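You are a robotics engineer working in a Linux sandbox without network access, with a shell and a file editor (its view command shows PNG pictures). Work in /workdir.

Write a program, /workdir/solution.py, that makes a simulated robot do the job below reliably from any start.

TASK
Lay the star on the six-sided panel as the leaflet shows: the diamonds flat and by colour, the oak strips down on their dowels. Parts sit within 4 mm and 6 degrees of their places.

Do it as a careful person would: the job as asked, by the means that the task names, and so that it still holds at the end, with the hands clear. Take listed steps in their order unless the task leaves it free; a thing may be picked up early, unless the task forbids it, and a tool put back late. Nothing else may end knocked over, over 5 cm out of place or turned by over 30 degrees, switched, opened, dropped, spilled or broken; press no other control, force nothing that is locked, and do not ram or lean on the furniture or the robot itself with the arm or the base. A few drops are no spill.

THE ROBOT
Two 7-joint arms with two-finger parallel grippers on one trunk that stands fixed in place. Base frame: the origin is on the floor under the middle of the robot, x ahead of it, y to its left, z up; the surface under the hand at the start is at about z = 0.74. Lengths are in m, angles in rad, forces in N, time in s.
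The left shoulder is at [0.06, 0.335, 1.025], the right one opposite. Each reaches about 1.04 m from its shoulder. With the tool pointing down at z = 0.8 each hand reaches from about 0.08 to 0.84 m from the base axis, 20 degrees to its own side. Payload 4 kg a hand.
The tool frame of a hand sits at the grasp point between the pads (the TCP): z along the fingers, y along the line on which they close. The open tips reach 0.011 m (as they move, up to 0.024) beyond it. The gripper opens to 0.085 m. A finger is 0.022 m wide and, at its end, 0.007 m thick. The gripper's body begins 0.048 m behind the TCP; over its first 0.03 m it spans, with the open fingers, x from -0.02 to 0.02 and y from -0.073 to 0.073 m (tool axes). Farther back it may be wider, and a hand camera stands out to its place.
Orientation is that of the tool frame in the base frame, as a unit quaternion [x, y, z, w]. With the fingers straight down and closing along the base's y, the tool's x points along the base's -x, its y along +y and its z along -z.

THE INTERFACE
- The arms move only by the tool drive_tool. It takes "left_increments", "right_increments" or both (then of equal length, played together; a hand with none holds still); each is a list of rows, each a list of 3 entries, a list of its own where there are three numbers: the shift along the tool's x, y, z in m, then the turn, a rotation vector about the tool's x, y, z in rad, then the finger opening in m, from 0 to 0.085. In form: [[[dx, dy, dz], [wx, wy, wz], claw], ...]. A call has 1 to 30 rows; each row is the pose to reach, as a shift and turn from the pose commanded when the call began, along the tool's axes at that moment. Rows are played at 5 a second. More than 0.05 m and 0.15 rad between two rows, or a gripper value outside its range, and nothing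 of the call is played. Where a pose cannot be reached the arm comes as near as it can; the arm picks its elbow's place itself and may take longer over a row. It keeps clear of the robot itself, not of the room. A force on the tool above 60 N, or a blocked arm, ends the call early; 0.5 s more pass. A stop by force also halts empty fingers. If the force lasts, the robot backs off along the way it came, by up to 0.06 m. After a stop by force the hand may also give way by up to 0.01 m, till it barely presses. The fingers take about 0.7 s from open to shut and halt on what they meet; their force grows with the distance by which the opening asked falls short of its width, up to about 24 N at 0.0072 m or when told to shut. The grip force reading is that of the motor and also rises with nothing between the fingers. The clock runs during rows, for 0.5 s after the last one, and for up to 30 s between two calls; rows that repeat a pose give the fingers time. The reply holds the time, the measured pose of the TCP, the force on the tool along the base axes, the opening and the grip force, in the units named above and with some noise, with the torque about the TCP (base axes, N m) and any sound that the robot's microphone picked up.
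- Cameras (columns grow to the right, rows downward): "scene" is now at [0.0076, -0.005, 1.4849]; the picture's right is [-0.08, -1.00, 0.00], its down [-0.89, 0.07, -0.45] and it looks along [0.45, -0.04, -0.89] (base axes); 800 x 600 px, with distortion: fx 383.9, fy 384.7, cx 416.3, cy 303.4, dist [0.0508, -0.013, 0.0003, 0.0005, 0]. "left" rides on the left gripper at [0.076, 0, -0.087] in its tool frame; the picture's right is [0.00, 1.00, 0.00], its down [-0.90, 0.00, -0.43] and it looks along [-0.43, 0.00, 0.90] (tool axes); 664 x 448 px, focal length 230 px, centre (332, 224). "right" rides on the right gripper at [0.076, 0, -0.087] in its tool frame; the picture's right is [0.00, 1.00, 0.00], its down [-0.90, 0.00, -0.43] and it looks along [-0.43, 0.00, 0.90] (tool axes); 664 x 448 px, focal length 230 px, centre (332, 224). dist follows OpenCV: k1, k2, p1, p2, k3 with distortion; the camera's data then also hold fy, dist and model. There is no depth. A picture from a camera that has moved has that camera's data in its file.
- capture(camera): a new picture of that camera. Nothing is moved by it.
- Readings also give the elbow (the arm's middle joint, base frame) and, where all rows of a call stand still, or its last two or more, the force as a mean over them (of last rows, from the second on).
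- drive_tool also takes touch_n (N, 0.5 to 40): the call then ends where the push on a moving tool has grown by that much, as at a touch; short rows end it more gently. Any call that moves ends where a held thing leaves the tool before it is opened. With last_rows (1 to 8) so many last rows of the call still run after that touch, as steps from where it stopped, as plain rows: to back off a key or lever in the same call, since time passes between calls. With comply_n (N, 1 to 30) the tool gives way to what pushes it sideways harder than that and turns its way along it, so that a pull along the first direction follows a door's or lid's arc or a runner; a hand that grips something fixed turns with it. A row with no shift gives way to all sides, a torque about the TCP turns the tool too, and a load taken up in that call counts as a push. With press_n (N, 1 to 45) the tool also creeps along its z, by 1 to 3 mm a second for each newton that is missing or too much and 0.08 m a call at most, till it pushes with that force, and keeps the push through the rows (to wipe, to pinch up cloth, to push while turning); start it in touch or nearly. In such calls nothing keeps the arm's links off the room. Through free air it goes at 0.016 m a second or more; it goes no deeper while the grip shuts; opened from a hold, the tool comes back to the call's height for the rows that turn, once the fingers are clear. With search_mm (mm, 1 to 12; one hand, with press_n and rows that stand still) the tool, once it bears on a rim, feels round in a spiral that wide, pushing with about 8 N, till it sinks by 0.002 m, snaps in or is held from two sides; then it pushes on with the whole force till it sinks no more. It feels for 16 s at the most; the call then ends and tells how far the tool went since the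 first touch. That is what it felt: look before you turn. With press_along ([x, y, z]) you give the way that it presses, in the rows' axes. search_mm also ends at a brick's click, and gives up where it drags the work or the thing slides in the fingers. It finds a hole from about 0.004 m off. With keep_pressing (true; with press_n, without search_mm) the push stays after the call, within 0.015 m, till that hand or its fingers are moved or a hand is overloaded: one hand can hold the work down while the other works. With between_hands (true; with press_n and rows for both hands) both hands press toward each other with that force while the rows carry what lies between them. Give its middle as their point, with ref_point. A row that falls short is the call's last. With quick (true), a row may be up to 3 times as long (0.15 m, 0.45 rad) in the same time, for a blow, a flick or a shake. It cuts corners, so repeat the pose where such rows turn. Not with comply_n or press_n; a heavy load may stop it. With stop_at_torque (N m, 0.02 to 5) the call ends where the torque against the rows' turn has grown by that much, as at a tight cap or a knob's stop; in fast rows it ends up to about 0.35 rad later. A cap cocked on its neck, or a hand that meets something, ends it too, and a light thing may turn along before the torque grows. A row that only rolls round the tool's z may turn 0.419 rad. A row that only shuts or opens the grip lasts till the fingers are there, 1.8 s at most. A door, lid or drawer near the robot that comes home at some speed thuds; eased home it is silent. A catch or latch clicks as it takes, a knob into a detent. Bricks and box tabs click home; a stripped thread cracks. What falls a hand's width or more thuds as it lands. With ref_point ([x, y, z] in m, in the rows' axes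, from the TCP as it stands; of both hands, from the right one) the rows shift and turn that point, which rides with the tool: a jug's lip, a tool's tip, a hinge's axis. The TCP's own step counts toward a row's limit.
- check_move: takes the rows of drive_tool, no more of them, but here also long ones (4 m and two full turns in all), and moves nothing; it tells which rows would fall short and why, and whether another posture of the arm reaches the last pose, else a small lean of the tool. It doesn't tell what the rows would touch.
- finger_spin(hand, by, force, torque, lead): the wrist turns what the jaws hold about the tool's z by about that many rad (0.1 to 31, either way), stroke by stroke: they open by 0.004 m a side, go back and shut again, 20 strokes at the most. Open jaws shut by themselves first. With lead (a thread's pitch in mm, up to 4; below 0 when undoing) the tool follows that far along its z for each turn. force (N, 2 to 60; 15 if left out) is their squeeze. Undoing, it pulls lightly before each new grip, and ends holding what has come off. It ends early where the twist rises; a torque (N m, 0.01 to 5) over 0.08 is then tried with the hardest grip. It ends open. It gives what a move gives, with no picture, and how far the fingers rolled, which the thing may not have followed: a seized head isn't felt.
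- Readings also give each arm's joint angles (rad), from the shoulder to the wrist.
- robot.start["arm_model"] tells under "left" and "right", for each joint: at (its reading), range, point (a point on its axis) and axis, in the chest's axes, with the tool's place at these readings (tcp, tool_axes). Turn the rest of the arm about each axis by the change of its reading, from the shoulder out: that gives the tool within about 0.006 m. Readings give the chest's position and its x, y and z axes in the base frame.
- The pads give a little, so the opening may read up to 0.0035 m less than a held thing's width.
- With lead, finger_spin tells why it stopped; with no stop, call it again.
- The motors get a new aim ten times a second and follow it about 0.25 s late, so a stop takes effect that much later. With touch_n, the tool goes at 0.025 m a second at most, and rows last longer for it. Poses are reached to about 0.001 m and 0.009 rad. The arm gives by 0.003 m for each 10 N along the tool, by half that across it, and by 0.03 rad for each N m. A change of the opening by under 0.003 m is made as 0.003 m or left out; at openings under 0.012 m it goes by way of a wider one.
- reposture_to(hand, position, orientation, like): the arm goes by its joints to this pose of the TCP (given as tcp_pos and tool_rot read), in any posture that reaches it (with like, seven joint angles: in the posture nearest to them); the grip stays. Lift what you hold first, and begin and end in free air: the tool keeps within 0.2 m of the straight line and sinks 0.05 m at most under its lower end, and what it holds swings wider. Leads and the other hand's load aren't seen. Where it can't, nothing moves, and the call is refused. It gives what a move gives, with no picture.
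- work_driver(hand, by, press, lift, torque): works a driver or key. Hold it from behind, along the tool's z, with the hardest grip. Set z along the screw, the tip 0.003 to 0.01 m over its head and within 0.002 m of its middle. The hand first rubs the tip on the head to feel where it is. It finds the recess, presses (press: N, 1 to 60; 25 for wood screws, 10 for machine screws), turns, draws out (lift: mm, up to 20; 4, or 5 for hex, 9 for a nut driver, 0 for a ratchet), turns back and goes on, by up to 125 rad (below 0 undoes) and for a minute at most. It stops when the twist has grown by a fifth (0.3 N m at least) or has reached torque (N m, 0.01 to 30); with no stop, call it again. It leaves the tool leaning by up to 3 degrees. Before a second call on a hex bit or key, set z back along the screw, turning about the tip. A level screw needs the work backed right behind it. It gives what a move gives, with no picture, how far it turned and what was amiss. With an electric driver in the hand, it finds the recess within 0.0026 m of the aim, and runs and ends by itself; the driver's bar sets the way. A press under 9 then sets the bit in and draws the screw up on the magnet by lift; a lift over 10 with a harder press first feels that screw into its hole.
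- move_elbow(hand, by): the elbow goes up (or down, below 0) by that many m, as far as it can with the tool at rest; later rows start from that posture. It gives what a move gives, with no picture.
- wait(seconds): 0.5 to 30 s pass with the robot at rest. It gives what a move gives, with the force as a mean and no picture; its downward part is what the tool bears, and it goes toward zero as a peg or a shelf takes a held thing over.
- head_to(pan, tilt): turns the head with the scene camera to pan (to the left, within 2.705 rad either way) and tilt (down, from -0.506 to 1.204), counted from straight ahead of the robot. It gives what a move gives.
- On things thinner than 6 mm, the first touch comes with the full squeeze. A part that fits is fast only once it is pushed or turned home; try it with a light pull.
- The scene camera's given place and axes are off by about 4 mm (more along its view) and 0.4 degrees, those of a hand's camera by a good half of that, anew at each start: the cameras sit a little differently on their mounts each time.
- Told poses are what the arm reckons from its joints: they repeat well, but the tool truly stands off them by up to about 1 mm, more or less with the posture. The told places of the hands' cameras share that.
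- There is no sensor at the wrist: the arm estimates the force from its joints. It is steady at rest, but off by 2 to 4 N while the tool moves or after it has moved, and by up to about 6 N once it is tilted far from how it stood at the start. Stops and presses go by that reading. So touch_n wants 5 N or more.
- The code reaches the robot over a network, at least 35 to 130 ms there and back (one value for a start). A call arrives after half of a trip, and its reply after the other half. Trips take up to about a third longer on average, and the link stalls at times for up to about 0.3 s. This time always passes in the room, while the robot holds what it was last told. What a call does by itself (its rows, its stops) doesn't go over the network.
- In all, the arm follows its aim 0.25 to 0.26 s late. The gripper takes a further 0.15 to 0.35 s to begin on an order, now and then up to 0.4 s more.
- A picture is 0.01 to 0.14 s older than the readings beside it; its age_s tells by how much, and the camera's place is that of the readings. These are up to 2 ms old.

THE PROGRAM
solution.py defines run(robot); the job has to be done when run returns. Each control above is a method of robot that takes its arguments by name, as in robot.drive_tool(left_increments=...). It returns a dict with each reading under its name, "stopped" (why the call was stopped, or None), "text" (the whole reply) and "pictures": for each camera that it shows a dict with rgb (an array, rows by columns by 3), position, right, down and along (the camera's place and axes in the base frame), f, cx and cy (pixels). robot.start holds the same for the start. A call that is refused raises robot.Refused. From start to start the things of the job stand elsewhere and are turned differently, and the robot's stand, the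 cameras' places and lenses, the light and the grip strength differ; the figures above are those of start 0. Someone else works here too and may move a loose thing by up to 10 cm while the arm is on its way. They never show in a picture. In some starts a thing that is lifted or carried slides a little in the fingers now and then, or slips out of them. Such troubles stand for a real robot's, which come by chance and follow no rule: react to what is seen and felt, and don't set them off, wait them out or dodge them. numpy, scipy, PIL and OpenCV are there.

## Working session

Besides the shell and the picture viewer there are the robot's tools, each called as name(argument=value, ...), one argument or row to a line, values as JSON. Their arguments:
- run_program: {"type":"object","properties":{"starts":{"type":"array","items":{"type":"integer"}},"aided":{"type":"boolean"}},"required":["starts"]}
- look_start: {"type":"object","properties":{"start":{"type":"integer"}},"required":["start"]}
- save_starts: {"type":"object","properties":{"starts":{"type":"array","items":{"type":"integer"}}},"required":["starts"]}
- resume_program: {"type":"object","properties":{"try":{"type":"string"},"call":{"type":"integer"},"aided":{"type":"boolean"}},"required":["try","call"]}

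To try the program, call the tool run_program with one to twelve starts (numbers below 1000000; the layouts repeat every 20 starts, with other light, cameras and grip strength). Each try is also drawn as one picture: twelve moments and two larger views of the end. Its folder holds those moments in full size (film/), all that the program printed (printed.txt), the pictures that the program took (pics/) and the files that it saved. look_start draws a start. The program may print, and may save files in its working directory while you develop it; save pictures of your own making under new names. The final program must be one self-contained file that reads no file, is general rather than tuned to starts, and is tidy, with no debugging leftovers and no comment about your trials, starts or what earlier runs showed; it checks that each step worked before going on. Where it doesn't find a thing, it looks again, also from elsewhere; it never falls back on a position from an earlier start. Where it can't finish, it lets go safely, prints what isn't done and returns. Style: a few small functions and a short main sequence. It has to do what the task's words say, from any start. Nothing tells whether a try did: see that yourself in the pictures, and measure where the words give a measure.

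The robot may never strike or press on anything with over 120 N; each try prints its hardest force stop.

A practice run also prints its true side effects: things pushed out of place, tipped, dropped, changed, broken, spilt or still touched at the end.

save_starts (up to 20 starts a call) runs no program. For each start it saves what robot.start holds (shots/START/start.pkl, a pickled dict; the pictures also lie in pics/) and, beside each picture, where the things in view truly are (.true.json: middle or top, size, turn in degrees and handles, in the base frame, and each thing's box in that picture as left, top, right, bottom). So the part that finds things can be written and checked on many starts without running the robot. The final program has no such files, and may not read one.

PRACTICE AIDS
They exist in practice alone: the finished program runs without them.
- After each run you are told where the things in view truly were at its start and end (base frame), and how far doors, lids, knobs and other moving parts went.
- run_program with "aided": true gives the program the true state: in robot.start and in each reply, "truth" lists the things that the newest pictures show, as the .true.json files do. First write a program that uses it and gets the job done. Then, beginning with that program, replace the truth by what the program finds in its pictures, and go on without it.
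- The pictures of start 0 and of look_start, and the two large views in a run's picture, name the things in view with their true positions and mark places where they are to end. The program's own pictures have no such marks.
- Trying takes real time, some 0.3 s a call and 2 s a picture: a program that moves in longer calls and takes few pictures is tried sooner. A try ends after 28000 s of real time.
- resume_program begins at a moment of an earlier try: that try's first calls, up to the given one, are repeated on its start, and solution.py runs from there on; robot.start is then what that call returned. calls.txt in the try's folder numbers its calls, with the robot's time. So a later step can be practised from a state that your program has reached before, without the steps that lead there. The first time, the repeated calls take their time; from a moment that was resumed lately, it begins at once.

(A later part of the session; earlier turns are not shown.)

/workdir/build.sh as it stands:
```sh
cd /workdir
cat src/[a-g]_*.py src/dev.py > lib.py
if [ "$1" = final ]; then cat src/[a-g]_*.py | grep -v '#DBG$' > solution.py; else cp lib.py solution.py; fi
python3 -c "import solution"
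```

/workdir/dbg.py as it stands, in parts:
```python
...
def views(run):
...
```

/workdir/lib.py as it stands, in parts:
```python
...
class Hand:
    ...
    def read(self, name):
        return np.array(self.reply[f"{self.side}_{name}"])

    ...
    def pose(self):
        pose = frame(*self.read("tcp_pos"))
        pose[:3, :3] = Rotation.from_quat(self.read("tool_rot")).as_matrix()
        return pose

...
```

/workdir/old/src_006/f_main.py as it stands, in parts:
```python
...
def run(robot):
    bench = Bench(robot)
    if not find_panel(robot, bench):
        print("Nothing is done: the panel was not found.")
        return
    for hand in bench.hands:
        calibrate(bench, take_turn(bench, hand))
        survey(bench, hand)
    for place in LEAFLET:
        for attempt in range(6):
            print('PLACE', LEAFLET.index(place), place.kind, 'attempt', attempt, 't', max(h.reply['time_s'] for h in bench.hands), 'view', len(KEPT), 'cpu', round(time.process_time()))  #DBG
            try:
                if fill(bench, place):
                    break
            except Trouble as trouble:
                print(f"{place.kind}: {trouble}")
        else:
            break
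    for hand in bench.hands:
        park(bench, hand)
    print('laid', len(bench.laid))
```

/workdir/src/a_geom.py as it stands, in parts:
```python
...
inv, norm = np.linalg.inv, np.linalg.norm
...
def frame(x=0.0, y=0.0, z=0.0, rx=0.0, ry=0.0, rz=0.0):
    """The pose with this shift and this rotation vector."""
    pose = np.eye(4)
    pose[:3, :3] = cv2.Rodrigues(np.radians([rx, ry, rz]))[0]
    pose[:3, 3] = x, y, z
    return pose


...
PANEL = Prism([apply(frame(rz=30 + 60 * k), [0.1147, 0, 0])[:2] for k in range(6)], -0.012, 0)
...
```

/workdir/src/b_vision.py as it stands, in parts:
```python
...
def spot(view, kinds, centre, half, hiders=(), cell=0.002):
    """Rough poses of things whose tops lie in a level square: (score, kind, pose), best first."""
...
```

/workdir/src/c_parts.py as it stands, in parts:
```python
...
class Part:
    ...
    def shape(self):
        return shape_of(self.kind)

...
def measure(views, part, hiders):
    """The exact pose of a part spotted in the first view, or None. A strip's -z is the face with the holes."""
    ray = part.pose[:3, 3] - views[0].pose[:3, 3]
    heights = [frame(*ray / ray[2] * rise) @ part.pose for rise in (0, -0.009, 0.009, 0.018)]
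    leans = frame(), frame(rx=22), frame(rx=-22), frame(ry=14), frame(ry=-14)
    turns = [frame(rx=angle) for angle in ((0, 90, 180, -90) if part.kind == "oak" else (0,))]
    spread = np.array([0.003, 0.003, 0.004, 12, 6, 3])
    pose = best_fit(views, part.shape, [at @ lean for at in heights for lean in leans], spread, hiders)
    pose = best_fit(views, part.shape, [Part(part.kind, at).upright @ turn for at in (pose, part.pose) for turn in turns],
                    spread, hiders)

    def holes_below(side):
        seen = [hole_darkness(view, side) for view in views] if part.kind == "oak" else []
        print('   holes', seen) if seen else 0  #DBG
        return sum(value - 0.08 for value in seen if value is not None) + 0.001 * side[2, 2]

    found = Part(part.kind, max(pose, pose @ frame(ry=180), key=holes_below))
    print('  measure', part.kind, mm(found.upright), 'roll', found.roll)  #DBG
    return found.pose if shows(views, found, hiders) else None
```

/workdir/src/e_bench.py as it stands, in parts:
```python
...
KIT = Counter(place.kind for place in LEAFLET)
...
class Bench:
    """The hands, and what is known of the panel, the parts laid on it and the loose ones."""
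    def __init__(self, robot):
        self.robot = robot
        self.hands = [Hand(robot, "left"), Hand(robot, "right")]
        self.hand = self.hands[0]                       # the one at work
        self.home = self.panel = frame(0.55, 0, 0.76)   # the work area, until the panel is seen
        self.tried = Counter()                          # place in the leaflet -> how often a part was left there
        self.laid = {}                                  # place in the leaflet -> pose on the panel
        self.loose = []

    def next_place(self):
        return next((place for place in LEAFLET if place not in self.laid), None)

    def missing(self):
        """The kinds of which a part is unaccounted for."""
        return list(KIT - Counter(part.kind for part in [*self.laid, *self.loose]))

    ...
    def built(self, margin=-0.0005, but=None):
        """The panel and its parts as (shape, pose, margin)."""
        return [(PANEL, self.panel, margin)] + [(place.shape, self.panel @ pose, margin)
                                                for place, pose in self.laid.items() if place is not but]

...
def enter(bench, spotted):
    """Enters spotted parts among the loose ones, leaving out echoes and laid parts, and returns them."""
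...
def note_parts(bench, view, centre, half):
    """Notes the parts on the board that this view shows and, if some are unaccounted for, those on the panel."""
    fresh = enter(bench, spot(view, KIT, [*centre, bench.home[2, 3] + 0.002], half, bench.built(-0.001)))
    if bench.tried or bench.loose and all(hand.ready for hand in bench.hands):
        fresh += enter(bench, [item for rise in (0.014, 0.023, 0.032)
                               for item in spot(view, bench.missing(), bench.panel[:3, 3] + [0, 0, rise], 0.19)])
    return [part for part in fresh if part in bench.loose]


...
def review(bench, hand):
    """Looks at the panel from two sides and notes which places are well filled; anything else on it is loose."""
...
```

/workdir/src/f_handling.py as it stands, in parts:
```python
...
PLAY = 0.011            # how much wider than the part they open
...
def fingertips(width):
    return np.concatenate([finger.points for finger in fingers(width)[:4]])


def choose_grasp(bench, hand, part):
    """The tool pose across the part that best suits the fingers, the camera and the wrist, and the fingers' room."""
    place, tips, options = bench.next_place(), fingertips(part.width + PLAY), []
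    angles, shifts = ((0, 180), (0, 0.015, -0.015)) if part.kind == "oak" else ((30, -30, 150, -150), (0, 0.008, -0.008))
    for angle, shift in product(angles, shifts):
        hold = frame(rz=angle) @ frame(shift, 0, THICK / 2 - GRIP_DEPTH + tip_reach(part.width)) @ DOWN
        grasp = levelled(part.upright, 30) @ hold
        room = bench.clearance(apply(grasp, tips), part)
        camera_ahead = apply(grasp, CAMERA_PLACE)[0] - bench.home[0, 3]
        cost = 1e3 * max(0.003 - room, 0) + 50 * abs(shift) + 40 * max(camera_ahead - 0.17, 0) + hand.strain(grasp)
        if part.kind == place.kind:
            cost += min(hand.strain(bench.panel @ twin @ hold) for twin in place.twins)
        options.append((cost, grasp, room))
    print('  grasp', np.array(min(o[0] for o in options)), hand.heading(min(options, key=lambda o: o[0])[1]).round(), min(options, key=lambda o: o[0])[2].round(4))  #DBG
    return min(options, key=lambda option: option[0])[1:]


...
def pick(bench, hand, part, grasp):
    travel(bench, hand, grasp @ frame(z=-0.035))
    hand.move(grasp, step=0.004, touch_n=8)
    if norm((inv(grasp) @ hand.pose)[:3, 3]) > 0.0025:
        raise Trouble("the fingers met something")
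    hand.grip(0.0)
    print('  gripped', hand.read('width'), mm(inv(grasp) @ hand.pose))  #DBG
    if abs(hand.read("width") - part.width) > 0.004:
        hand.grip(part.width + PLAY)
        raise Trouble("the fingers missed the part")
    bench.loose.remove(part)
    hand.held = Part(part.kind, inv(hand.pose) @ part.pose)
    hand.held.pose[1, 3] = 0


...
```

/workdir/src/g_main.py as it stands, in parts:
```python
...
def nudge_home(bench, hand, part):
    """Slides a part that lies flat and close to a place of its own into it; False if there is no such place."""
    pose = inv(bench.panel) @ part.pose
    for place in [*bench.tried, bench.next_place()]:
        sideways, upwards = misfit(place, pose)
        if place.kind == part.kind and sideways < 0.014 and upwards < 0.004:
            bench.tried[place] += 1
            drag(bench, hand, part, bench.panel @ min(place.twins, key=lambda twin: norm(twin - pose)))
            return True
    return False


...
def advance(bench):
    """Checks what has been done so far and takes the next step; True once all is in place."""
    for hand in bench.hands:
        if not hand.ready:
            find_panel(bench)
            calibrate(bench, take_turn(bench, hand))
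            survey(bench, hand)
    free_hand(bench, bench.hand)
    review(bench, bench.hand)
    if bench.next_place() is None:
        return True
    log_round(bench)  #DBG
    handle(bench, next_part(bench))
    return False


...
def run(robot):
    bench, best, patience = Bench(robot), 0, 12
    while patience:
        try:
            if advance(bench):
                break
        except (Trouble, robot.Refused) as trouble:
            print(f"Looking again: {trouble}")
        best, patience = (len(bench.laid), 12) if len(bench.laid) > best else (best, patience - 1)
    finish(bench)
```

```bash
cd /workdir; python3 - <<'E'
def sub(f,a,b):
    s=open(f).read(); assert a in s,(f,a); open(f,'w').write(s.replace(a,b))
sub('src/e_bench.py','''    fresh = enter(bench, spot(view, KIT, [*centre, bench.home[2, 3] + 0.002], half, bench.built(-0.001)))
    if bench.tried or bench.loose and all(hand.ready for hand in bench.hands):
        fresh += enter(bench, [item for rise in (0.014, 0.023, 0.032)
                               for item in spot(view, bench.missing(), bench.panel[:3, 3] + [0, 0, rise], 0.19)])
''','''    covered = [(PANEL, bench.panel @ frame(z=0.012), 0)]
    fresh = enter(bench, spot(view, KIT, [*centre, bench.home[2, 3] + 0.002], half, covered))
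    fresh += enter(bench, [item for rise in (0.014, 0.023, 0.032)
                           for item in spot(view, bench.missing(), bench.panel[:3, 3] + [0, 0, rise], 0.17)])
''')
sub('src/c_parts.py','(0, -0.009, 0.009, 0.018)','(0, -0.009, 0.009, 0.018, 0.027)')
sub('src/f_handling.py','''    hand.held = Part(part.kind, inv(hand.pose) @ part.pose)
    hand.held.pose[1, 3] = 0
''','''    seat = inv(hand.pose) @ part.pose
    face = max(part.shape.normals @ seat[:3, :3].T, key=lambda normal: normal[1])
    seat[:3, :3], seat[1, 3] = Rotation.align_vectors([0, 1, 0], face)[0].as_matrix() @ seat[:3, :3], 0
    hand.held = Part(part.kind, seat)
''')
sub('src/f_handling.py','''    place, tips, options = bench.next_place(), fingertips(part.width + PLAY), []
''','''    place, tips, options = bench.next_place(), fingertips(part.width + PLAY), []
    dice = np.random.default_rng(bench.setbacks)    # after repeated setbacks, other ways get their chance
''')
sub('src/f_handling.py','''        options.append((cost, grasp, room))''','''        options.append((cost + dice.uniform(0, 1.5) * (bench.setbacks > 1), grasp, room))''')
sub('src/e_bench.py','''        self.loose = []
''','''        self.loose = []
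        self.setbacks = 0                               # rounds since the last gain
''')
sub('src/g_main.py','''    bench, best, patience = Bench(robot), 0, 12
    while patience:
''','''    bench = Bench(robot)
    while bench.setbacks < 12:
''')
sub('src/g_main.py','''        best, patience = (len(bench.laid), 12) if len(bench.laid) > best else (best, patience - 1)
''','')
sub('src/g_main.py','''        try:
            if advance(bench):''','''        bench.setbacks += 1
        try:
            if advance(bench):''')
sub('src/g_main.py','''    review(bench, bench.hand)
''','''    review(bench, bench.hand)
    if len(bench.laid) > bench.best:
        bench.best, bench.setbacks = len(bench.laid), 0
''')
sub('src/e_bench.py','''        self.setbacks = 0                               # rounds since the last gain
''','''        self.best, self.setbacks = -1, 0                # the most parts laid so far, and the rounds since
''')
sub('src/g_main.py','sideways < 0.014 and','sideways < (0.005 if part.kind == "oak" else 0.014) and')
E
sh build.sh; grep -n -A12 'roll 90\|roll -90' runs/006_start5/printed.txt | cut -c1-170 | head -70
python3 - <<'E'
from dbg import *
import time
V=views('006_start6')
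for a,kind,rough in (46,'teal',L.frame(.495,-.1454,.756,rz=-5)),(10,'oak',L.frame(.636,.0403,.754,rz=-90)):
    vs=[V[a+1],V[a+2]] if a==46 else [V[a],V[a+1]]
    if a==46: rough=L.frame(.497,-.1394,.756,rz=5)
    t=time.time(); p=L.measure(vs,L.Part(kind,rough),[]); print(time.time()-t)
E
```

```text
83:  measure oak [671.73 293.1  747.51   0.16  -0.56 -82.6 ] roll -90 fit 101 0.9
84-   shows oak 101 0.89 62 1.0
85-  grasp costs [1.22 1.59 1.44]
86-  view 16 left
87-   holes [[None, None], [np.float32(-0.089852095), None]]
88:  measure oak [671.39 292.72 748.7    0.29  -1.11 -82.59] roll -90 fit 163 0.88
89-   shows oak 101 0.84 62 1.0
90-   shows oak 62 0.95 62 1.0
91-  grasp costs [1.24 1.62 1.47]
92-  gripped 0.0159 [ 0.48  0.36  0.1  -0.14 -0.33  0.11]
93-   short left [ 0.15  0.64 13.   -0.26  0.01 -0.34] [-1.   0.8  0. ] [-0.88  1.03 -1.15  1.91  1.13  1.04  2.35] stopped in row 13 (left hand): the force on the tool c
94-PLACE 1 oak attempt 1 t 141.1 view 17 cpu 14
95-  grasp costs [0.95 1.25 1.25 0.05 0.35 0.35]
96-  view 17 left
97-   spot oak 0.76 [573.75 358.17 -90.  ]
98-   spot cream 0.64 [491.75 358.17   0.  ]
99-   spot oak 0.47 [471.75 412.17   0.  ]
100-   spot cream 0.44 [491.75 270.17   5.  ]
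  measure teal [ 495.92 -142.44  776.13   23.55  -14.34   -2.39] roll 0
   shows teal [(91, 0.87), (114, 0.89)] 120 1.0
0.38796114921569824
   holes [None, None]
   holes [np.float32(-0.03851813), np.float32(-0.017190844)]
  measure oak [639.36  42.04 755.21   0.65   0.76 -94.14] roll 0
   shows oak [(116, 0.71), (87, 0.84)] 124 1.0
0.45456600189208984
```

```bash
cd /workdir; cat > summ.py <<'E'
import sys,glob,re
for d in sorted(glob.glob(f'runs/{sys.argv[1]}_*'),key=lambda d:int(d.split('start')[1])):
    t=open(d+'/printed.txt').read().splitlines()
    r=[l for l in t if l.startswith('ROUND')]
    last=r[-1] if r else ''
    print('==',d,'rounds',len(r),last[last.find(' t '):last.find('[',last.find(' t '))],'|',t[-1][:100])
    cur=''
    for i,l in enumerate(t):
        if l.startswith('ROUND'): cur=' '.join(l.split()[2:4])
        if l.startswith('Looking') : print('   ',i+1,cur,'::',l[15:120])
        elif 'drag' in l or 'roll 90' in l or 'roll -90' in l or 'roll 180' in l or 'FELL' in l or 'Error' in l: print('   ',i+1,cur,'::',l.strip()[:150])
E
```

```text
(no output)
```

run_program(
  starts=[6,5,3,12,14,17],
)

```text
start 6: the program ran to its end; ended at 778 s after 425 calls; force stops 0; side effects: none; picture: runs/011_start6/film.png
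truly, at the start (base frame, m): oak edge strip middle [0.64, -0.279, 0.757], turned -55.0 degrees; oak edge strip middle [0.638, 0.04, 0.757], turned -94.0 degrees; oak edge strip middle [0.617, -0.433, 0.757], turned -90.0 degrees; oak edge strip middle [0.645, 0.289, 0.757], turned -118.0 degrees; oak edge strip middle [0.572, -0.363, 0.757], turned -90.0 degrees; oak edge strip middle [0.619, 0.156, 0.757], turned 24.0 degrees; teal diamond middle [0.49, -0.273, 0.757], turned -6.0 degrees; orange diamond middle [0.436, 0.231, 0.757], turned 104.0 degrees; blue diamond middle [0.509, 0.34, 0.757], turned -142.0 degrees; teal diamond middle [0.353, -0.463, 0.757], turned 79.0 degrees; orange diamond middle [0.362, 0.106, 0.757], turned 21.0 degrees; blue diamond middle [0.462, -0.365, 0.757], turned 16.0 degrees; cream diamond middle [0.341, -0.163, 0.757], turned 84.0 degrees; cream diamond middle [0.342, -0.313, 0.757], turned 115.0 degrees; cream diamond middle [0.344, 0.291, 0.757], turned 5.0 degrees; cream diamond middle [0.497, 0.1, 0.757], turned 58.0 degrees
truly, at the end (base frame, m): oak edge strip middle [0.533, 0.002, 0.769], turned -30.0 degrees; oak edge strip middle [0.579, -0.077, 0.769], turned -90.0 degrees; oak edge strip middle [0.617, -0.433, 0.757], turned -90.0 degrees; oak edge strip middle [0.645, 0.289, 0.757], turned -118.0 degrees; oak edge strip middle [0.558, -0.326, 0.757], turned -103.0 degrees; oak edge strip middle [0.533, -0.157, 0.769], turned -150.0 degrees; teal diamond middle [0.53, -0.078, 0.769], turned 0.0 degrees; orange diamond middle [0.436, 0.231, 0.757], turned 104.0 degrees; blue diamond middle [0.509, 0.34, 0.757], turned -142.0 degrees; teal diamond middle [0.353, -0.463, 0.757], turned 79.0 degrees; orange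 diamond middle [0.508, -0.042, 0.769], turned 60.0 degrees; blue diamond middle [0.507, -0.114, 0.769], turned -60.0 degrees; cream diamond middle [0.55, -0.042, 0.769], turned 120.0 degrees; cream diamond middle [0.474, -0.007, 0.769], turned 2.0 degrees; cream diamond middle [0.344, 0.291, 0.757], turned 5.0 degrees; cream diamond middle [0.551, -0.114, 0.769], turned 60.0 degrees
orange [ 0.82 -0.89  1.58 -0.62 -1.83  0.36] [1.66 2.88]   shows orange [(91, 0.81), (114, 0.71)] 120 1.0
  placed 7 blue [-0.04  0.53 -0.34  0.11 -1.42  0.95] [1.23 1.36]   shows blue [(79, 0.72), (78, 0.76)] 120 1.0
   spot teal 0.72 [528.88 -79.08 765.61   0.  ]
   spot cream 0.55 [484.88  -7.08 765.61   0.  ]
   spot oak 0.4 [532.88   0.92 765.61 -30.  ]
ROUND place 1 oak laid 5 loose 12 missing ['oak'] t 729.1 cpu 99 [ 0.17  0.53 -0.51  1.79  0.31  0.91  0.74]
  grasp 10.384856522167553 -30.0 -0.0071
  view 112 right 736.8
   spot teal 0.73 [528.88 -79.08 765.61   0.  ]
   spot oak 0.38 [ 542.88 -153.08  765.61   30.  ]
  grasp 10.384856522167553 -30.0 -0.0071
  view 113 right 740.5
  measure teal [527.87 -79.99 769.68  -3.91  -0.55  -0.5 ] roll 0
   shows teal [(70, 0.84), (71, 0.81)] 120 1.0
  drag [1.07 1.4 ] 0.16398885503590763
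  view 114 right 751.9
  view 115 right 753.9
  panel [486.77 -78.69 759.63   0.06  -0.02  -0.5 ] 396 0.6
  placed 0 oak [-1.01  1.81 -0.24  2.81  0.42  0.92] [3.34 0.97]   shows oak [(76, 0.83), (66, 0.93)] 124 0.9
  placed 1 oak [-0.81  0.72  0.88  0.07 -3.1  -0.64] [1.77 3.98]   shows oak [(69, 0.55), (68, 0.78)] 124 1.0
  placed 2 oak [-0.88  1.27  0.1   3.3   0.06  0.57] [2.48 0.62]   shows oak [(98, 0.82), (93, 0.87)] 120 0.66
  placed 3 cream [-0.43 -1.48 -0.42  0.18 -0.01  0.54] [1.94 0.49]   shows cream [(60, 0.95), (78, 0.84)] 120 1.0
  placed 4 cream [ 1.06 -1.51  0.21 -0.7  -0.21  0.28] [2.11 0.5 ]   shows cream [(73, 0.86), (68, 0.89)] 120 1.0
  placed 5 teal [ 1.6   0.18  1.62 -3.98 -2.78  0.84] [2.32 3.6 ]   shows teal [(60, 0.63), (70, 0.84)] 120 1.0
  placed 6 orange [ 0.41 -1.12  0.75 -1.13 -2.07  0.5 ] [1.81 2.22]   shows orange [(91, 0.85), (111, 0.77)] 120 1.0
  placed 7 blue [-0.28  0.67  0.08 -1.3  -4.59  0.72] [1.74 3.37]   shows blue [(67, 0.87), (79, 0.76)] 120 1.0
   spot cream 0.56 [484.77  -8.69 765.63   0.  ]
   spot oak 0.45 [580.77 -78.69 765.63 -90.  ]
ROUND place 0 oak laid 7 loose 11 missing [] t 753.9 cpu 106 [ 0.19  0.52 -0.48  1.79  0.3   0.91  0.76]
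  grasp 10.62180553596285 -30.0 -0.0071
  view 116 right 761.0
   spot cream 0.63 [484.77  -8.69 765.63   0.  ]
  grasp 10.62180553596285 -30.0 -0.0071
  view 117 right 764.2
  measure cream [485.28  -8.49 767.99   0.02  -1.1    1.91] roll 0
   shows cream [(91, 0.92), (91, 0.8)] 120 1.0
  grasp 8.270706733609028 -28.0 -0.0047
  drag [-16.45   0.  ] -1.4946080445327272e-16
Not laid: {'oak': 4, 'cream': 4, 'blue': 1, 'orange': 1, 'teal': 1}

start 5: the program ran to its end; ended at 681 s after 344 calls; force stops 0; side effects: none; picture: runs/011_start5/film.png
truly, at the start (base frame, m): oak edge strip middle [0.667, -0.134, 0.748], turned 89.0 degrees; oak edge strip middle [0.669, 0.291, 0.748], turned 97.0 degrees; oak edge strip middle [0.662, -0.286, 0.755], turned -162.0 degrees; oak edge strip middle [0.628, 0.451, 0.757], turned 178.0 degrees; oak edge strip middle [0.572, -0.213, 0.757], turned -90.0 degrees; oak edge strip middle [0.572, 0.357, 0.757], turned -90.0 degrees; teal diamond middle [0.49, -0.123, 0.757], turned -6.0 degrees; orange diamond middle [0.385, 0.362, 0.757], turned 1.0 degrees; blue diamond middle [0.49, 0.457, 0.757], turned -5.0 degrees; teal diamond middle [0.379, -0.348, 0.757], turned 33.0 degrees; orange diamond middle [0.385, 0.267, 0.757], turned -4.0 degrees; blue diamond middle [0.49, -0.218, 0.757], turned 3.0 degrees; cream diamond middle [0.338, -0.117, 0.757], turned 85.0 degrees; cream diamond middle [0.353, -0.251, 0.757], turned 156.0 degrees; cream diamond middle [0.385, 0.457, 0.757], turned -2.0 degrees; cream diamond middle [0.49, 0.267, 0.757], turned 5.0 degrees
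truly, at the end (base frame, m): oak edge strip middle [0.576, 0.074, 0.769], turned -90.0 degrees; oak edge strip middle [0.475, 0.311, 0.757], turned 10.0 degrees; oak edge strip middle [0.662, -0.286, 0.755], turned -162.0 degrees; oak edge strip middle [0.628, 0.451, 0.757], turned 178.0 degrees; oak edge strip middle [0.53, 0.152, 0.769], turned -30.0 degrees; oak edge strip middle [0.572, 0.357, 0.757], turned -90.0 degrees; teal diamond middle [0.49, -0.123, 0.757], turned -6.0 degrees; orange diamond middle [0.385, 0.362, 0.757], turned 1.0 degrees; blue diamond middle [0.49, 0.457, 0.757], turned -5.0 degrees; teal diamond middle [0.379, -0.348, 0.757], turned 33.0 degrees; orange diamond middle [0.385, 0.267, 0.757], turned -4.0 degrees; blue diamond middle [0.49, -0.218, 0.757], turned 3.0 degrees; cream diamond middle [0.338, -0.117, 0.757], turned 85.0 degrees; cream diamond middle [0.353, -0.251, 0.757], turned 156.0 degrees; cream diamond middle [0.385, 0.457, 0.757], turned -2.0 degrees; cream diamond middle [0.495, 0.24, 0.757], turned -7.0 degrees
0 oak [-0.86 -0.18  1.06  3.12  0.01 -0.07] [1.1  1.52]   shows oak [(97, 0.87), (102, 0.92)] 113 1.0
  placed 1 oak [-0.34  1.32 -0.3   3.65 -0.14 -0.59] [2.41 0.93]   shows oak [(91, 0.86), (66, 0.77)] 124 1.0
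ROUND place 2 oak laid 2 loose 16 missing [] t 555.2 cpu 45 [ 0.11  0.96 -1.02  1.29  0.81  1.32  1.85]
  grasp 0.8213582779328394 10.0 0.0135
  view 65 left 558.2
   spot oak 0.39 [472.14 308.23 754.6   10.  ]
  grasp 1.0212798138254362 190.0 0.0195
  view 66 left 566.0
   holes [None, None]
   holes [None, None]
  measure oak [475.66 307.32 756.27  -4.03  -0.91   9.74] roll -90
   shows oak [(101, 0.67), (62, 0.95)] 124 0.69
  grasp 1.0200782639425023 190.0 0.0169
  gripped 0.0165 [ 0.24  0.26  0.33  0.02 -0.1   0.09]
  view 67 left 596.1
  view 68 left 598.0
  panel [485.4   73.44 760.11  -0.04  -0.06   0.56] 583 0.75
  placed 0 oak [-0.69 -0.51  1.29  3.09  0.21  0.03] [1.19 1.94]   shows oak [(97, 0.86), (100, 0.92)] 117 1.0
  placed 1 oak [-0.27  0.85  0.03  3.62  0.56 -0.21] [1.58 1.11]   shows oak [(106, 0.8), (71, 0.92)] 124 1.0
ROUND place 2 oak laid 2 loose 16 missing [] t 598.0 cpu 47 [ 0.1   0.96 -1.04  1.28  0.81  1.33  1.85]
  grasp 0.6397275771372777 10.0 0.0146
  view 69 left 601.0
   spot oak 0.39 [485.55 313.65 754.6   10.  ]
  grasp 0.8402200174186125 190.0 0.0133
  view 70 left 608.9
   holes [None, None]
   holes [None, None]
  measure oak [475.13 309.68 755.91  -6.91  -1.48  10.39] roll -90
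   shows oak [(62, 0.81), (62, 0.87)] 124 0.67
  grasp 0.84251213842484 190.0 0.0148
  gripped 0.0165 [ 0.35 -0.29 -0.31  0.04 -0.21 -0.07]
  view 71 left 639.0
  view 72 left 640.9
  panel [485.66  73.42 760.42   0.02  -0.04   0.58] 601 0.78
  placed 0 oak [-0.5   0.01  0.12  3.09 -0.1  -0.09] [0.73 0.66]   shows oak [(97, 0.85), (100, 0.93)] 115 1.0
  placed 1 oak [-0.41  1.01 -0.66  3.06  0.34 -0.33] [1.8  1.39]   shows oak [(92, 0.88), (61, 0.8)] 124 1.0
ROUND place 2 oak laid 2 loose 16 missing [] t 640.9 cpu 49 [ 0.1   0.97 -1.06  1.28  0.83  1.34  1.83]
  grasp 0.8649958569584839 10.0 0.0147
  view 73 left 643.9
   spot oak 0.41 [471.79 310.56 754.6   10.  ]
  grasp 1.0660571265454521 190.0 0.018
  view 74 left 651.7
   holes [None, None]
   holes [None, None]
  measure oak [475.52 310.03 755.91  -0.19  -0.22   9.95] roll -90
   shows oak [(101, 0.71), (62, 0.93)] 124 0.67
  grasp 1.0658127856211779 190.0 0.017
  gripped 0.0159 [-0.25  0.7  -0.49 -0.23 -0.02  0.2 ]
Not laid: {'oak': 4, 'cream': 6, 'teal': 2, 'orange': 2, 'blue': 2}

start 3: the program ran to its end; ended at 807 s after 450 calls; force stops 0; side effects: none; picture: runs/011_start3/film.png
truly, at the start (base frame, m): oak edge strip middle [0.666, -0.046, 0.757], turned -93.0 degrees; oak edge strip middle [0.667, 0.287, 0.757], turned -90.0 degrees; oak edge strip middle [0.717, -0.274, 0.754], turned 41.0 degrees; oak edge strip middle [0.716, 0.475, 0.748], turned 100.0 degrees; oak edge strip middle [0.622, -0.213, 0.757], turned -90.0 degrees; oak edge strip middle [0.622, 0.357, 0.757], turned -90.0 degrees; teal diamond middle [0.543, -0.141, 0.757], turned 6.0 degrees; orange diamond middle [0.423, 0.388, 0.757], turned -65.0 degrees; blue diamond middle [0.553, 0.51, 0.755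], turned 20.0 degrees; teal diamond middle [0.415, -0.335, 0.757], turned -89.0 degrees; orange diamond middle [0.435, 0.267, 0.757], turned -4.0 degrees; blue diamond middle [0.54, -0.218, 0.757], turned 3.0 degrees; cream diamond middle [0.366, -0.087, 0.756], turned 113.0 degrees; cream diamond middle [0.401, -0.202, 0.757], turned 34.0 degrees; cream diamond middle [0.361, 0.496, 0.754], turned 61.0 degrees; cream diamond middle [0.54, 0.267, 0.757], turned 5.0 degrees
truly, at the end (base frame, m): oak edge strip middle [0.637, 0.082, 0.769], turned -90.0 degrees; oak edge strip middle [0.591, 0.161, 0.769], turned -30.0 degrees; oak edge strip middle [0.717, -0.274, 0.754], turned 41.0 degrees; oak edge strip middle [0.716, 0.475, 0.748], turned 100.0 degrees; oak edge strip middle [0.592, 0.003, 0.769], turned -149.0 degrees; oak edge strip middle [0.622, 0.357, 0.757], turned -90.0 degrees; teal diamond middle [0.586, 0.083, 0.769], turned 0.0 degrees; orange diamond middle [0.423, 0.388, 0.757], turned -65.0 degrees; blue diamond middle [0.553, 0.511, 0.754], turned 21.0 degrees; teal diamond middle [0.415, -0.335, 0.757], turned -89.0 degrees; orange diamond middle [0.566, 0.118, 0.769], turned 61.0 degrees; blue diamond middle [0.566, 0.045, 0.769], turned -60.0 degrees; cream diamond middle [0.609, 0.047, 0.769], turned 61.0 degrees; cream diamond middle [0.401, -0.202, 0.757], turned 34.0 degrees; cream diamond middle [0.36, 0.496, 0.754], turned 61.0 degrees; cream diamond middle [0.608, 0.119, 0.769], turned -59.0 degrees
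20 1.0
  placed 7 blue [ 1.23  1.77 -1.73  2.77 -3.67 -0.39] [3.09 4.36]   shows blue [(58, 0.63), (72, 0.5)] 120 0.0
   spot orange 0.59 [566.02 119.85 768.37  60.  ]
ROUND place 6 orange laid 6 loose 13 missing [] t 752.7 cpu 109 [ 0.62  0.76 -0.19  1.25  0.15  1.14  0.75]
  grasp 10.842573083108427 -150.0 -0.007
  view 114 right 759.0
   spot orange 0.57 [566.02 119.85 768.37  60.  ]
  grasp 10.842573083108427 -150.0 -0.007
  view 115 right 762.2
  measure orange [566.04 119.7  770.29  -0.29  -0.31  61.03] roll 0
   shows orange [(85, 0.85), (66, 0.85)] 120 1.0
  drag [ 1.01 -3.  ] -0.8731284054344278
  view 116 right 776.7
  view 117 right 778.8
  panel [545.95  81.58 762.66   0.04  -0.07   0.14] 647 0.81
  placed 0 oak [0.16 0.41 0.18 4.89 0.17 0.11] [1.22 1.06]   shows oak [(65, 0.96), (59, 0.93)] 118 0.99
  placed 1 oak [-0.25  0.85 -0.27  2.05  0.37  0.25] [1.42 0.86]   shows oak [(81, 0.76), (96, 0.92)] 124 0.99
  placed 2 oak [-0.22  0.33 -0.79  1.87  0.1   0.79] [1.41 1.13]   shows oak [(67, 0.91), (80, 0.87)] 119 0.79
  placed 3 cream [ 0.83 -0.39  0.18  1.   -0.22  0.35] [1.12 0.59]   shows cream [(71, 0.86), (67, 0.95)] 120 1.0
  placed 4 cream [ 0.69  0.11 -0.46  0.9  -0.16 -0.03] [0.76 0.83]   shows cream [(67, 0.95), (66, 0.96)] 120 1.0
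  placed 5 teal [ 0.06  1.09  0.96 -0.19 -3.24  0.13] [1.3  3.28]   shows teal [(64, 0.78), (73, 0.84)] 120 1.0
  placed 6 orange [ 1.    0.22  0.01  0.04 -1.71  0.11] [1.3  1.24]   shows orange [(91, 0.68), (82, 0.87)] 120 1.0
  placed 7 blue [-1.6   0.46  0.64 -0.45 -2.51  0.74] [2.31 2.43]   shows blue [(70, 0.55), (86, 0.42)] 120 0.0
ROUND place 7 blue laid 7 loose 12 missing [] t 778.8 cpu 112 [ 0.45  0.85 -0.37  1.1   0.29  1.24  1.83]
  grasp 0.36825252291006055 -90.0 0.0469
  view 118 right 782.2
   spot blue 0.71 [ 566.02 -128.15  756.3   -60.  ]
  grasp 0.36825252291006055 -90.0 0.0514
  view 119 right 784.8
  measure blue [ 565.89 -128.1   758.07    2.      0.48  -60.46] roll 0
   shows blue [(91, 0.9), (91, 0.93)] 120 1.0
  grasp 0.3705639436903619 -90.0 0.051
  gripped 0.0408 [ 0.4   0.1   0.28  0.   -0.    0.19]
  view 120 right 794.5
  hold [-1.11  0.07  1.25 -0.01  0.07 -0.31] z 23.7 [37.19  5.53  5.62 36.41 34.2  33.87 -2.33] 0.0408   shows blue [(69, 0.89)] 60 1.0
  panel [546.12  81.51 762.03   0.05   0.01   0.03] 228 0.71
  entry [-0.31 -0.47 10.93 -0.26  0.17 -0.05]
  down [0.02 0.36 6.03 0.13 0.04 0.27] depth 6.1 True
Not laid: {'blue': 2, 'cream': 4, 'orange': 1, 'teal': 1, 'oak': 3}

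start 12: the program ran to its end; ended at 361 s after 220 calls; force stops 0; side effects: none; picture: runs/011_start12/film.png
truly, at the start (base frame, m): oak edge strip middle [0.709, -0.145, 0.754], turned -100.0 degrees; oak edge strip middle [0.679, 0.196, 0.757], turned -3.0 degrees; oak edge strip middle [0.667, -0.333, 0.757], turned -90.0 degrees; oak edge strip middle [0.692, 0.394, 0.757], turned -57.0 degrees; oak edge strip middle [0.622, -0.263, 0.757], turned -90.0 degrees; oak edge strip middle [0.622, 0.307, 0.757], turned -90.0 degrees; teal diamond middle [0.592, -0.138, 0.757], turned 167.0 degrees; orange diamond middle [0.393, 0.322, 0.757], turned -122.0 degrees; blue diamond middle [0.55, 0.463, 0.755], turned -131.0 degrees; teal diamond middle [0.445, -0.406, 0.757], turned 87.0 degrees; orange diamond middle [0.38, 0.216, 0.757], turned 47.0 degrees; blue diamond middle [0.518, -0.286, 0.757], turned 6.0 degrees; cream diamond middle [0.378, -0.176, 0.757], turned -37.0 degrees; cream diamond middle [0.405, -0.295, 0.757], turned 150.0 degrees; cream diamond middle [0.388, 0.462, 0.754], turned -11.0 degrees; cream diamond middle [0.521, 0.201, 0.757], turned 179.0 degrees
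truly, at the end (base frame, m): oak edge strip middle [0.709, -0.145, 0.754], turned -100.0 degrees; oak edge strip middle [0.627, 0.021, 0.769], turned -91.0 degrees; oak edge strip middle [0.667, -0.333, 0.757], turned -90.0 degrees; oak edge strip middle [0.692, 0.394, 0.757], turned -57.0 degrees; oak edge strip middle [0.622, -0.263, 0.757], turned -90.0 degrees; oak edge strip middle [0.622, 0.307, 0.757], turned -90.0 degrees; teal diamond middle [0.592, -0.138, 0.757], turned 167.0 degrees; orange diamond middle [0.393, 0.322, 0.757], turned -122.0 degrees; blue diamond middle [0.55, 0.463, 0.755], turned -131.0 degrees; teal diamond middle [0.445, -0.406, 0.757], turned 87.0 degrees; orange diamond middle [0.38, 0.216, 0.757], turned 47.0 degrees; blue diamond middle [0.518, -0.286, 0.757], turned 6.0 degrees; cream diamond middle [0.378, -0.176, 0.757], turned -37.0 degrees; cream diamond middle [0.405, -0.295, 0.757], turned 150.0 degrees; cream diamond middle [0.388, 0.462, 0.754], turned -11.0 degrees; cream diamond middle [0.521, 0.201, 0.757], turned 179.0 degrees
.9 -0.4  0. ] [ 0.23  1.37 -0.39  0.14  0.33  1.77  1.11] 0.0272 FELL SHORT
Looking again: the hand did not arrive
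   SHORT right 331.4 [ 718.3  -147.5   837.8    -6.66    6.53  -99.82] [  0.08   0.51 -10.47   0.16  -0.01  -0.  ] [1.2 0.  0.5] [ 0.24  1.4  -0.38  0.04  0.33  1.84  1.13] 0.0272 FELL SHORT
  view 67 right 334.3
  view 68 right 336.3
  panel [535.48  21.45 760.59  -0.04   0.04  -0.45] 434 0.82
  placed 0 oak [-0.35  0.51 -1.03  1.71 -0.62 -0.65] [1.4  1.78]   shows oak [(78, 0.78), (86, 0.88)] 124 0.96
ROUND place 1 oak laid 1 loose 19 missing [] t 336.3 cpu 44 [ 0.45  0.69 -0.36  1.43  0.26  1.07  0.54]
  grasp 2.6944699424158904 -100.0 0.0299
  view 69 right 339.0
   spot oak 0.44 [ 710.69 -138.26  754.6    80.  ]
  grasp 1.5517084830189525 -100.0 0.0366
  view 70 right 341.6
   holes [np.float32(-0.016374469), np.float32(-0.011257052)]
   holes [None, None]
  measure oak [ 708.73 -145.39  753.06  -17.     13.67  -99.64] roll 0
   shows oak [(116, 0.89), (116, 0.86)] 124 1.0
  grasp 2.6894969711051937 -100.0 0.0343
   SHORT right 343.9 [ 717.8  -141.2   828.2    -7.07    6.02 -100.55] [-1.43 13.6  16.76 10.73 -2.43 -0.01] [ 0.  -1.1  1. ] [ 0.25  1.4  -0.3   0.06  0.26  1.82  1.11] 0.0275 FELL SHORT
Looking again: the hand did not arrive
   SHORT right 344.8 [ 717.1  -141.3   836.8    -6.94    5.89 -100.56] [  0.44   1.89 -11.58   0.16  -0.02  -0.  ] [ 0.3 -1.5  0.1] [ 0.26  1.4  -0.3   0.03  0.26  1.85  1.11] 0.0275 FELL SHORT
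  view 71 right 347.6
  view 72 right 349.6
  panel [535.16  21.35 760.42  -0.07   0.    -0.37] 434 0.78
  placed 0 oak [ 0.03  0.84 -0.74  1.39 -0.15 -0.43] [1.47 1.06]   shows oak [(78, 0.77), (87, 0.87)] 124 0.96
ROUND place 1 oak laid 1 loose 19 missing [] t 349.6 cpu 46 [ 0.47  0.69 -0.34  1.44  0.24  1.06  0.53]
  grasp 2.8732944553630255 -100.0 0.0343
  view 73 right 352.2
   spot oak 0.44 [ 710.73 -137.39  754.6    80.  ]
  grasp 1.7786190563573352 -100.0 0.0304
  view 74 right 354.8
   holes [np.float32(-0.061003268), np.float32(-0.036226034)]
   holes [None, None]
  measure oak [ 708.93 -144.1   753.58  -15.36   15.57  -98.86] roll -90
   shows oak [(101, 0.66), (101, 0.69)] 124 1.0
  grasp 2.8588925121909825 -100.0 0.0297
   SHORT right 357.0 [ 719.  -140.3  827.    -6.4    6.4  -99.9] [-3.68 12.65 15.22 11.25 -0.87 -0.18] [-0.8 -1.5  0.3] [ 0.25  1.4  -0.29  0.07  0.24  1.81  1.12] 0.0275 FELL SHORT
Looking again: the hand did not arrive
Not laid: {'oak': 5, 'cream': 6, 'teal': 2, 'orange': 2, 'blue': 2}

start 14: the program ran to its end; ended at 244 s after 166 calls; force stops 0; side effects: none; picture: runs/011_start14/film.png
truly, at the start (base frame, m): oak edge strip middle [0.753, -0.12, 0.757], turned 132.0 degrees; oak edge strip middle [0.765, 0.261, 0.755], turned -1.0 degrees; oak edge strip middle [0.757, -0.333, 0.755], turned -98.0 degrees; oak edge strip middle [0.738, 0.432, 0.757], turned 170.0 degrees; oak edge strip middle [0.672, -0.263, 0.757], turned -90.0 degrees; oak edge strip middle [0.672, 0.307, 0.757], turned -90.0 degrees; teal diamond middle [0.59, -0.173, 0.757], turned -6.0 degrees; orange diamond middle [0.485, 0.312, 0.757], turned 1.0 degrees; blue diamond middle [0.586, 0.437, 0.757], turned -115.0 degrees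; teal diamond middle [0.476, -0.415, 0.756], turned 72.0 degrees; orange diamond middle [0.485, 0.217, 0.757], turned -4.0 degrees; blue diamond middle [0.56, -0.27, 0.757], turned 70.0 degrees; cream diamond middle [0.485, -0.173, 0.757], turned -3.0 degrees; cream diamond middle [0.453, -0.268, 0.757], turned -161.0 degrees; cream diamond middle [0.461, 0.425, 0.757], turned 82.0 degrees; cream diamond middle [0.59, 0.217, 0.757], turned 5.0 degrees
truly, at the end (base frame, m): oak edge strip middle [0.753, -0.12, 0.757], turned 131.0 degrees; oak edge strip middle [0.765, 0.261, 0.755], turned -1.0 degrees; oak edge strip middle [0.757, -0.333, 0.755], turned -98.0 degrees; oak edge strip middle [0.738, 0.432, 0.757], turned 170.0 degrees; oak edge strip middle [0.672, -0.263, 0.757], turned -90.0 degrees; oak edge strip middle [0.672, 0.307, 0.757], turned -90.0 degrees; teal diamond middle [0.59, -0.173, 0.757], turned -6.0 degrees; orange diamond middle [0.485, 0.312, 0.757], turned 1.0 degrees; blue diamond middle [0.586, 0.437, 0.757], turned -115.0 degrees; teal diamond middle [0.476, -0.415, 0.756], turned 72.0 degrees; orange diamond middle [0.485, 0.217, 0.757], turned -4.0 degrees; blue diamond middle [0.56, -0.27, 0.757], turned 70.0 degrees; cream diamond middle [0.485, -0.173, 0.757], turned -3.0 degrees; cream diamond middle [0.453, -0.268, 0.757], turned -161.0 degrees; cream diamond middle [0.461, 0.425, 0.757], turned 82.0 degrees; cream diamond middle [0.59, 0.217, 0.757], turned 5.0 degrees
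k laid 0 loose 18 missing [] t 209.1 cpu 32 [ 0.44  0.79 -0.15  1.19  0.11  1.18  1.67]
  grasp 2.6214870956340603 -48.0 0.049
  view 52 right 211.4
   spot oak 0.35 [ 753.55 -119.9   755.2   -50.  ]
  grasp 1.2610369454879886 -50.0 0.0522
  view 53 right 214.8
   holes [np.float32(-0.010849178), np.float32(-0.016413331)]
   holes [None, None]
  measure oak [ 753.59 -119.86  756.78   14.9     5.5   131.63] roll 0
   shows oak [(101, 0.94), (118, 0.83)] 124 1.0
  grasp 2.6216266900656873 -48.0 0.049
   SHORT right 216.2 [ 761.2  -131.2   827.7     0.47   -0.24  -49.9 ] [ 4.53 10.84 12.46  9.45  8.9  -2.13] [0.6 0.6 0.8] [ 0.27  1.4  -0.09  0.04  0.08  1.69  2.  ] 0.0273 FELL SHORT
Looking again: the hand did not arrive
  view 54 right 219.6
  view 55 right 221.6
  panel [585.52  22.15 761.35   0.03  -0.05   0.1 ] 273 0.97
ROUND place 0 oak laid 0 loose 18 missing [] t 221.6 cpu 33 [ 0.47  0.78 -0.1   1.2   0.07  1.17  1.7 ]
  grasp 2.440697269452166 -48.0 0.049
  view 56 right 224.0
   spot oak 0.34 [ 755.59 -123.86  755.2   -50.  ]
  grasp 0.3923676417350483 -50.0 0.0446
  view 57 right 226.7
   holes [np.float32(-0.0053272843), np.float32(-0.013005555)]
   holes [None, None]
  measure oak [ 753.66 -120.03  756.48   14.88    6.    131.68] roll 0
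   shows oak [(101, 0.95), (118, 0.85)] 124 1.0
  grasp 2.4409644816231784 -48.0 0.0492
   SHORT right 228.4 [ 754.6  -123.6   828.     -0.12    0.35  -49.8 ] [-5.58 11.45 12.91  9.04  8.43 -2.13] [ 0.9 -0.7  1.3] [ 0.28  1.4  -0.04  0.04  0.04  1.71  1.98] 0.0273 FELL SHORT
Looking again: the hand did not arrive
  view 58 right 231.8
  view 59 right 233.8
  panel [585.5   22.07 761.18   0.02  -0.04   0.08] 273 0.95
ROUND place 0 oak laid 0 loose 18 missing [] t 233.8 cpu 35 [ 0.52  0.78 -0.    1.21  0.    1.16  1.75]
  grasp 2.6688200819855434 -48.0 0.0492
  view 60 right 236.2
   spot oak 0.34 [ 753.66 -120.03  755.2   -50.  ]
  grasp 0.5758419769959715 -50.0 0.0426
  view 61 right 239.0
   holes [np.float32(-0.008082688), np.float32(-0.015080392)]
   holes [None, None]
  measure oak [ 753.65 -119.73  756.48   14.55    4.85  131.67] roll 0
   shows oak [(101, 0.95), (87, 0.8)] 124 1.0
  grasp 2.668788596601814 -48.0 0.0487
   SHORT right 240.5 [ 753.8  -119.6   829.     -0.24   -0.    -50.05] [-8.98  8.73 13.85  8.16  8.92 -2.34] [ 0.6 -0.9 -0.8] [ 0.29  1.4  -0.01  0.04  0.01  1.71  1.97] 0.0275 FELL SHORT
Looking again: the hand did not arrive
Not laid: {'oak': 6, 'cream': 6, 'teal': 2, 'orange': 2, 'blue': 2}

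start 17: the program ran to its end; ended at 728 s after 332 calls; force stops 0; side effects: none; picture: runs/011_start17/film.png
truly, at the start (base frame, m): oak edge strip middle [0.668, -0.264, 0.757], turned 92.0 degrees; oak edge strip middle [0.722, 0.068, 0.748], turned 93.0 degrees; oak edge strip middle [0.667, -0.433, 0.757], turned -90.0 degrees; oak edge strip middle [0.676, 0.239, 0.757], turned -89.0 degrees; oak edge strip middle [0.622, -0.363, 0.757], turned -90.0 degrees; oak edge strip middle [0.622, 0.207, 0.757], turned -90.0 degrees; teal diamond middle [0.541, -0.257, 0.757], turned 65.0 degrees; orange diamond middle [0.435, 0.212, 0.757], turned 1.0 degrees; blue diamond middle [0.538, 0.293, 0.757], turned -11.0 degrees; teal diamond middle [0.435, -0.463, 0.757], turned 2.0 degrees; orange diamond middle [0.43, 0.14, 0.757], turned -9.0 degrees; blue diamond middle [0.54, -0.368, 0.757], turned 3.0 degrees; cream diamond middle [0.4, -0.259, 0.757], turned -37.0 degrees; cream diamond middle [0.435, -0.368, 0.757], turned 4.0 degrees; cream diamond middle [0.435, 0.307, 0.757], turned -2.0 degrees; cream diamond middle [0.54, 0.117, 0.757], turned 5.0 degrees
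truly, at the end (base frame, m): oak edge strip middle [0.626, -0.077, 0.769], turned -89.0 degrees; oak edge strip middle [0.545, 0.14, 0.757], turned -170.0 degrees; oak edge strip middle [0.667, -0.433, 0.757], turned -90.0 degrees; oak edge strip middle [0.676, 0.239, 0.757], turned -89.0 degrees; oak edge strip middle [0.622, -0.363, 0.757], turned -90.0 degrees; oak edge strip middle [0.622, 0.207, 0.757], turned -90.0 degrees; teal diamond middle [0.541, -0.257, 0.757], turned 65.0 degrees; orange diamond middle [0.435, 0.212, 0.757], turned 1.0 degrees; blue diamond middle [0.538, 0.293, 0.757], turned -11.0 degrees; teal diamond middle [0.435, -0.463, 0.757], turned 2.0 degrees; orange diamond middle [0.43, 0.14, 0.757], turned -9.0 degrees; blue diamond middle [0.54, -0.368, 0.757], turned 3.0 degrees; cream diamond middle [0.4, -0.259, 0.757], turned -37.0 degrees; cream diamond middle [0.435, -0.368, 0.757], turned 4.0 degrees; cream diamond middle [0.435, 0.307, 0.757], turned -2.0 degrees; cream diamond middle [0.545, 0.068, 0.757], turned -13.0 degrees
oll -90
   shows oak [(101, 0.79), (62, 0.93)] 124 0.73
  grasp 1.8653129851953556 10.0 0.0134
  gripped 0.016 [ 0.12 -0.54  0.09 -0.02  0.23 -0.15]
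  view 55 left 590.7
  view 56 left 592.7
  panel [534.72 -78.23 760.8   -0.01  -0.01  -0.01] 445 0.87
  placed 0 oak [ 0.01  0.62  0.08  2.54 -0.36  0.2 ] [1.16 0.81]   shows oak [(108, 0.89), (104, 0.93)] 117 1.0
ROUND place 1 oak laid 1 loose 16 missing ['cream'] t 592.7 cpu 75 [ 0.54  1.25 -1.15  0.48  1.06  1.67  1.99]
  grasp 1.1238555543642361 190.0 0.0205
  view 57 left 602.7
   spot oak 0.36 [540.72 139.77 754.8   10.  ]
  grasp 1.1238555543642361 190.0 0.0143
  view 58 left 605.9
   holes [None, None]
   holes [None, None]
  measure oak [544.95 140.01 758.06  -3.64  -2.04   9.51] roll -90
   shows oak [(101, 0.66), (62, 0.93)] 124 0.76
  grasp 1.1216999530509992 190.0 0.0151
  gripped 0.0163 [ 0.14 -0.47  0.07  0.07  0.15  0.1 ]
  view 59 left 636.4
  view 60 left 638.5
  panel [534.96 -78.24 760.9    0.    -0.01  -0.01] 444 0.9
  placed 0 oak [ 0.02  0.54  0.05  2.4  -0.35  0.24] [1.1  0.74]   shows oak [(108, 0.91), (103, 0.95)] 117 1.0
ROUND place 1 oak laid 1 loose 16 missing ['cream'] t 638.5 cpu 81 [ 0.54  1.26 -1.2   0.47  1.1   1.69  2.  ]
  grasp 0.9429868752639154 190.0 0.02
  view 61 left 648.5
   spot oak 0.37 [552.96 141.76 754.8   10.  ]
  grasp 0.9429868752639154 190.0 0.0146
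  view 62 left 651.7
   holes [np.float32(0.43980205), None]
   holes [None, None]
  measure oak [545.32 140.12 756.45  -0.61  -0.63   9.54] roll -90
   shows oak [(101, 0.82), (62, 0.92)] 124 0.73
  grasp 0.9407002935512292 190.0 0.0142
  gripped 0.016 [ 0.15 -0.36  0.05  0.09  0.35  0.14]
  view 63 left 682.3
  view 64 left 684.4
  panel [535.12 -78.09 761.12   0.02  -0.01  -0.01] 444 0.9
  placed 0 oak [ 0.05  0.41  0.23  2.43 -0.02  0.47] [1.21 0.61]   shows oak [(111, 0.91), (105, 0.95)] 116 1.0
ROUND place 1 oak laid 1 loose 16 missing ['cream'] t 684.4 cpu 86 [ 0.53  1.27 -1.24  0.47  1.15  1.7   1.98]
  grasp 1.1688672393971324 190.0 0.0218
  view 65 left 694.5
   spot oak 0.37 [543.12 137.91 754.8   10.  ]
  grasp 1.1688672393971324 190.0 0.0143
  view 66 left 697.8
   holes [np.float32(-0.05657786), None]
   holes [None, None]
  measure oak [ 546.08  138.36  758.07    1.56    2.06 -169.94] roll -90
   shows oak [(101, 0.75), (62, 0.94)] 124 0.75
  grasp 0.9686769442039045 10.0 0.0142
  gripped 0.016 [-0.02  0.54  0.17 -0.11 -0.01  0.28]
Not laid: {'oak': 5, 'cream': 6, 'teal': 2, 'orange': 2, 'blue': 2}
```

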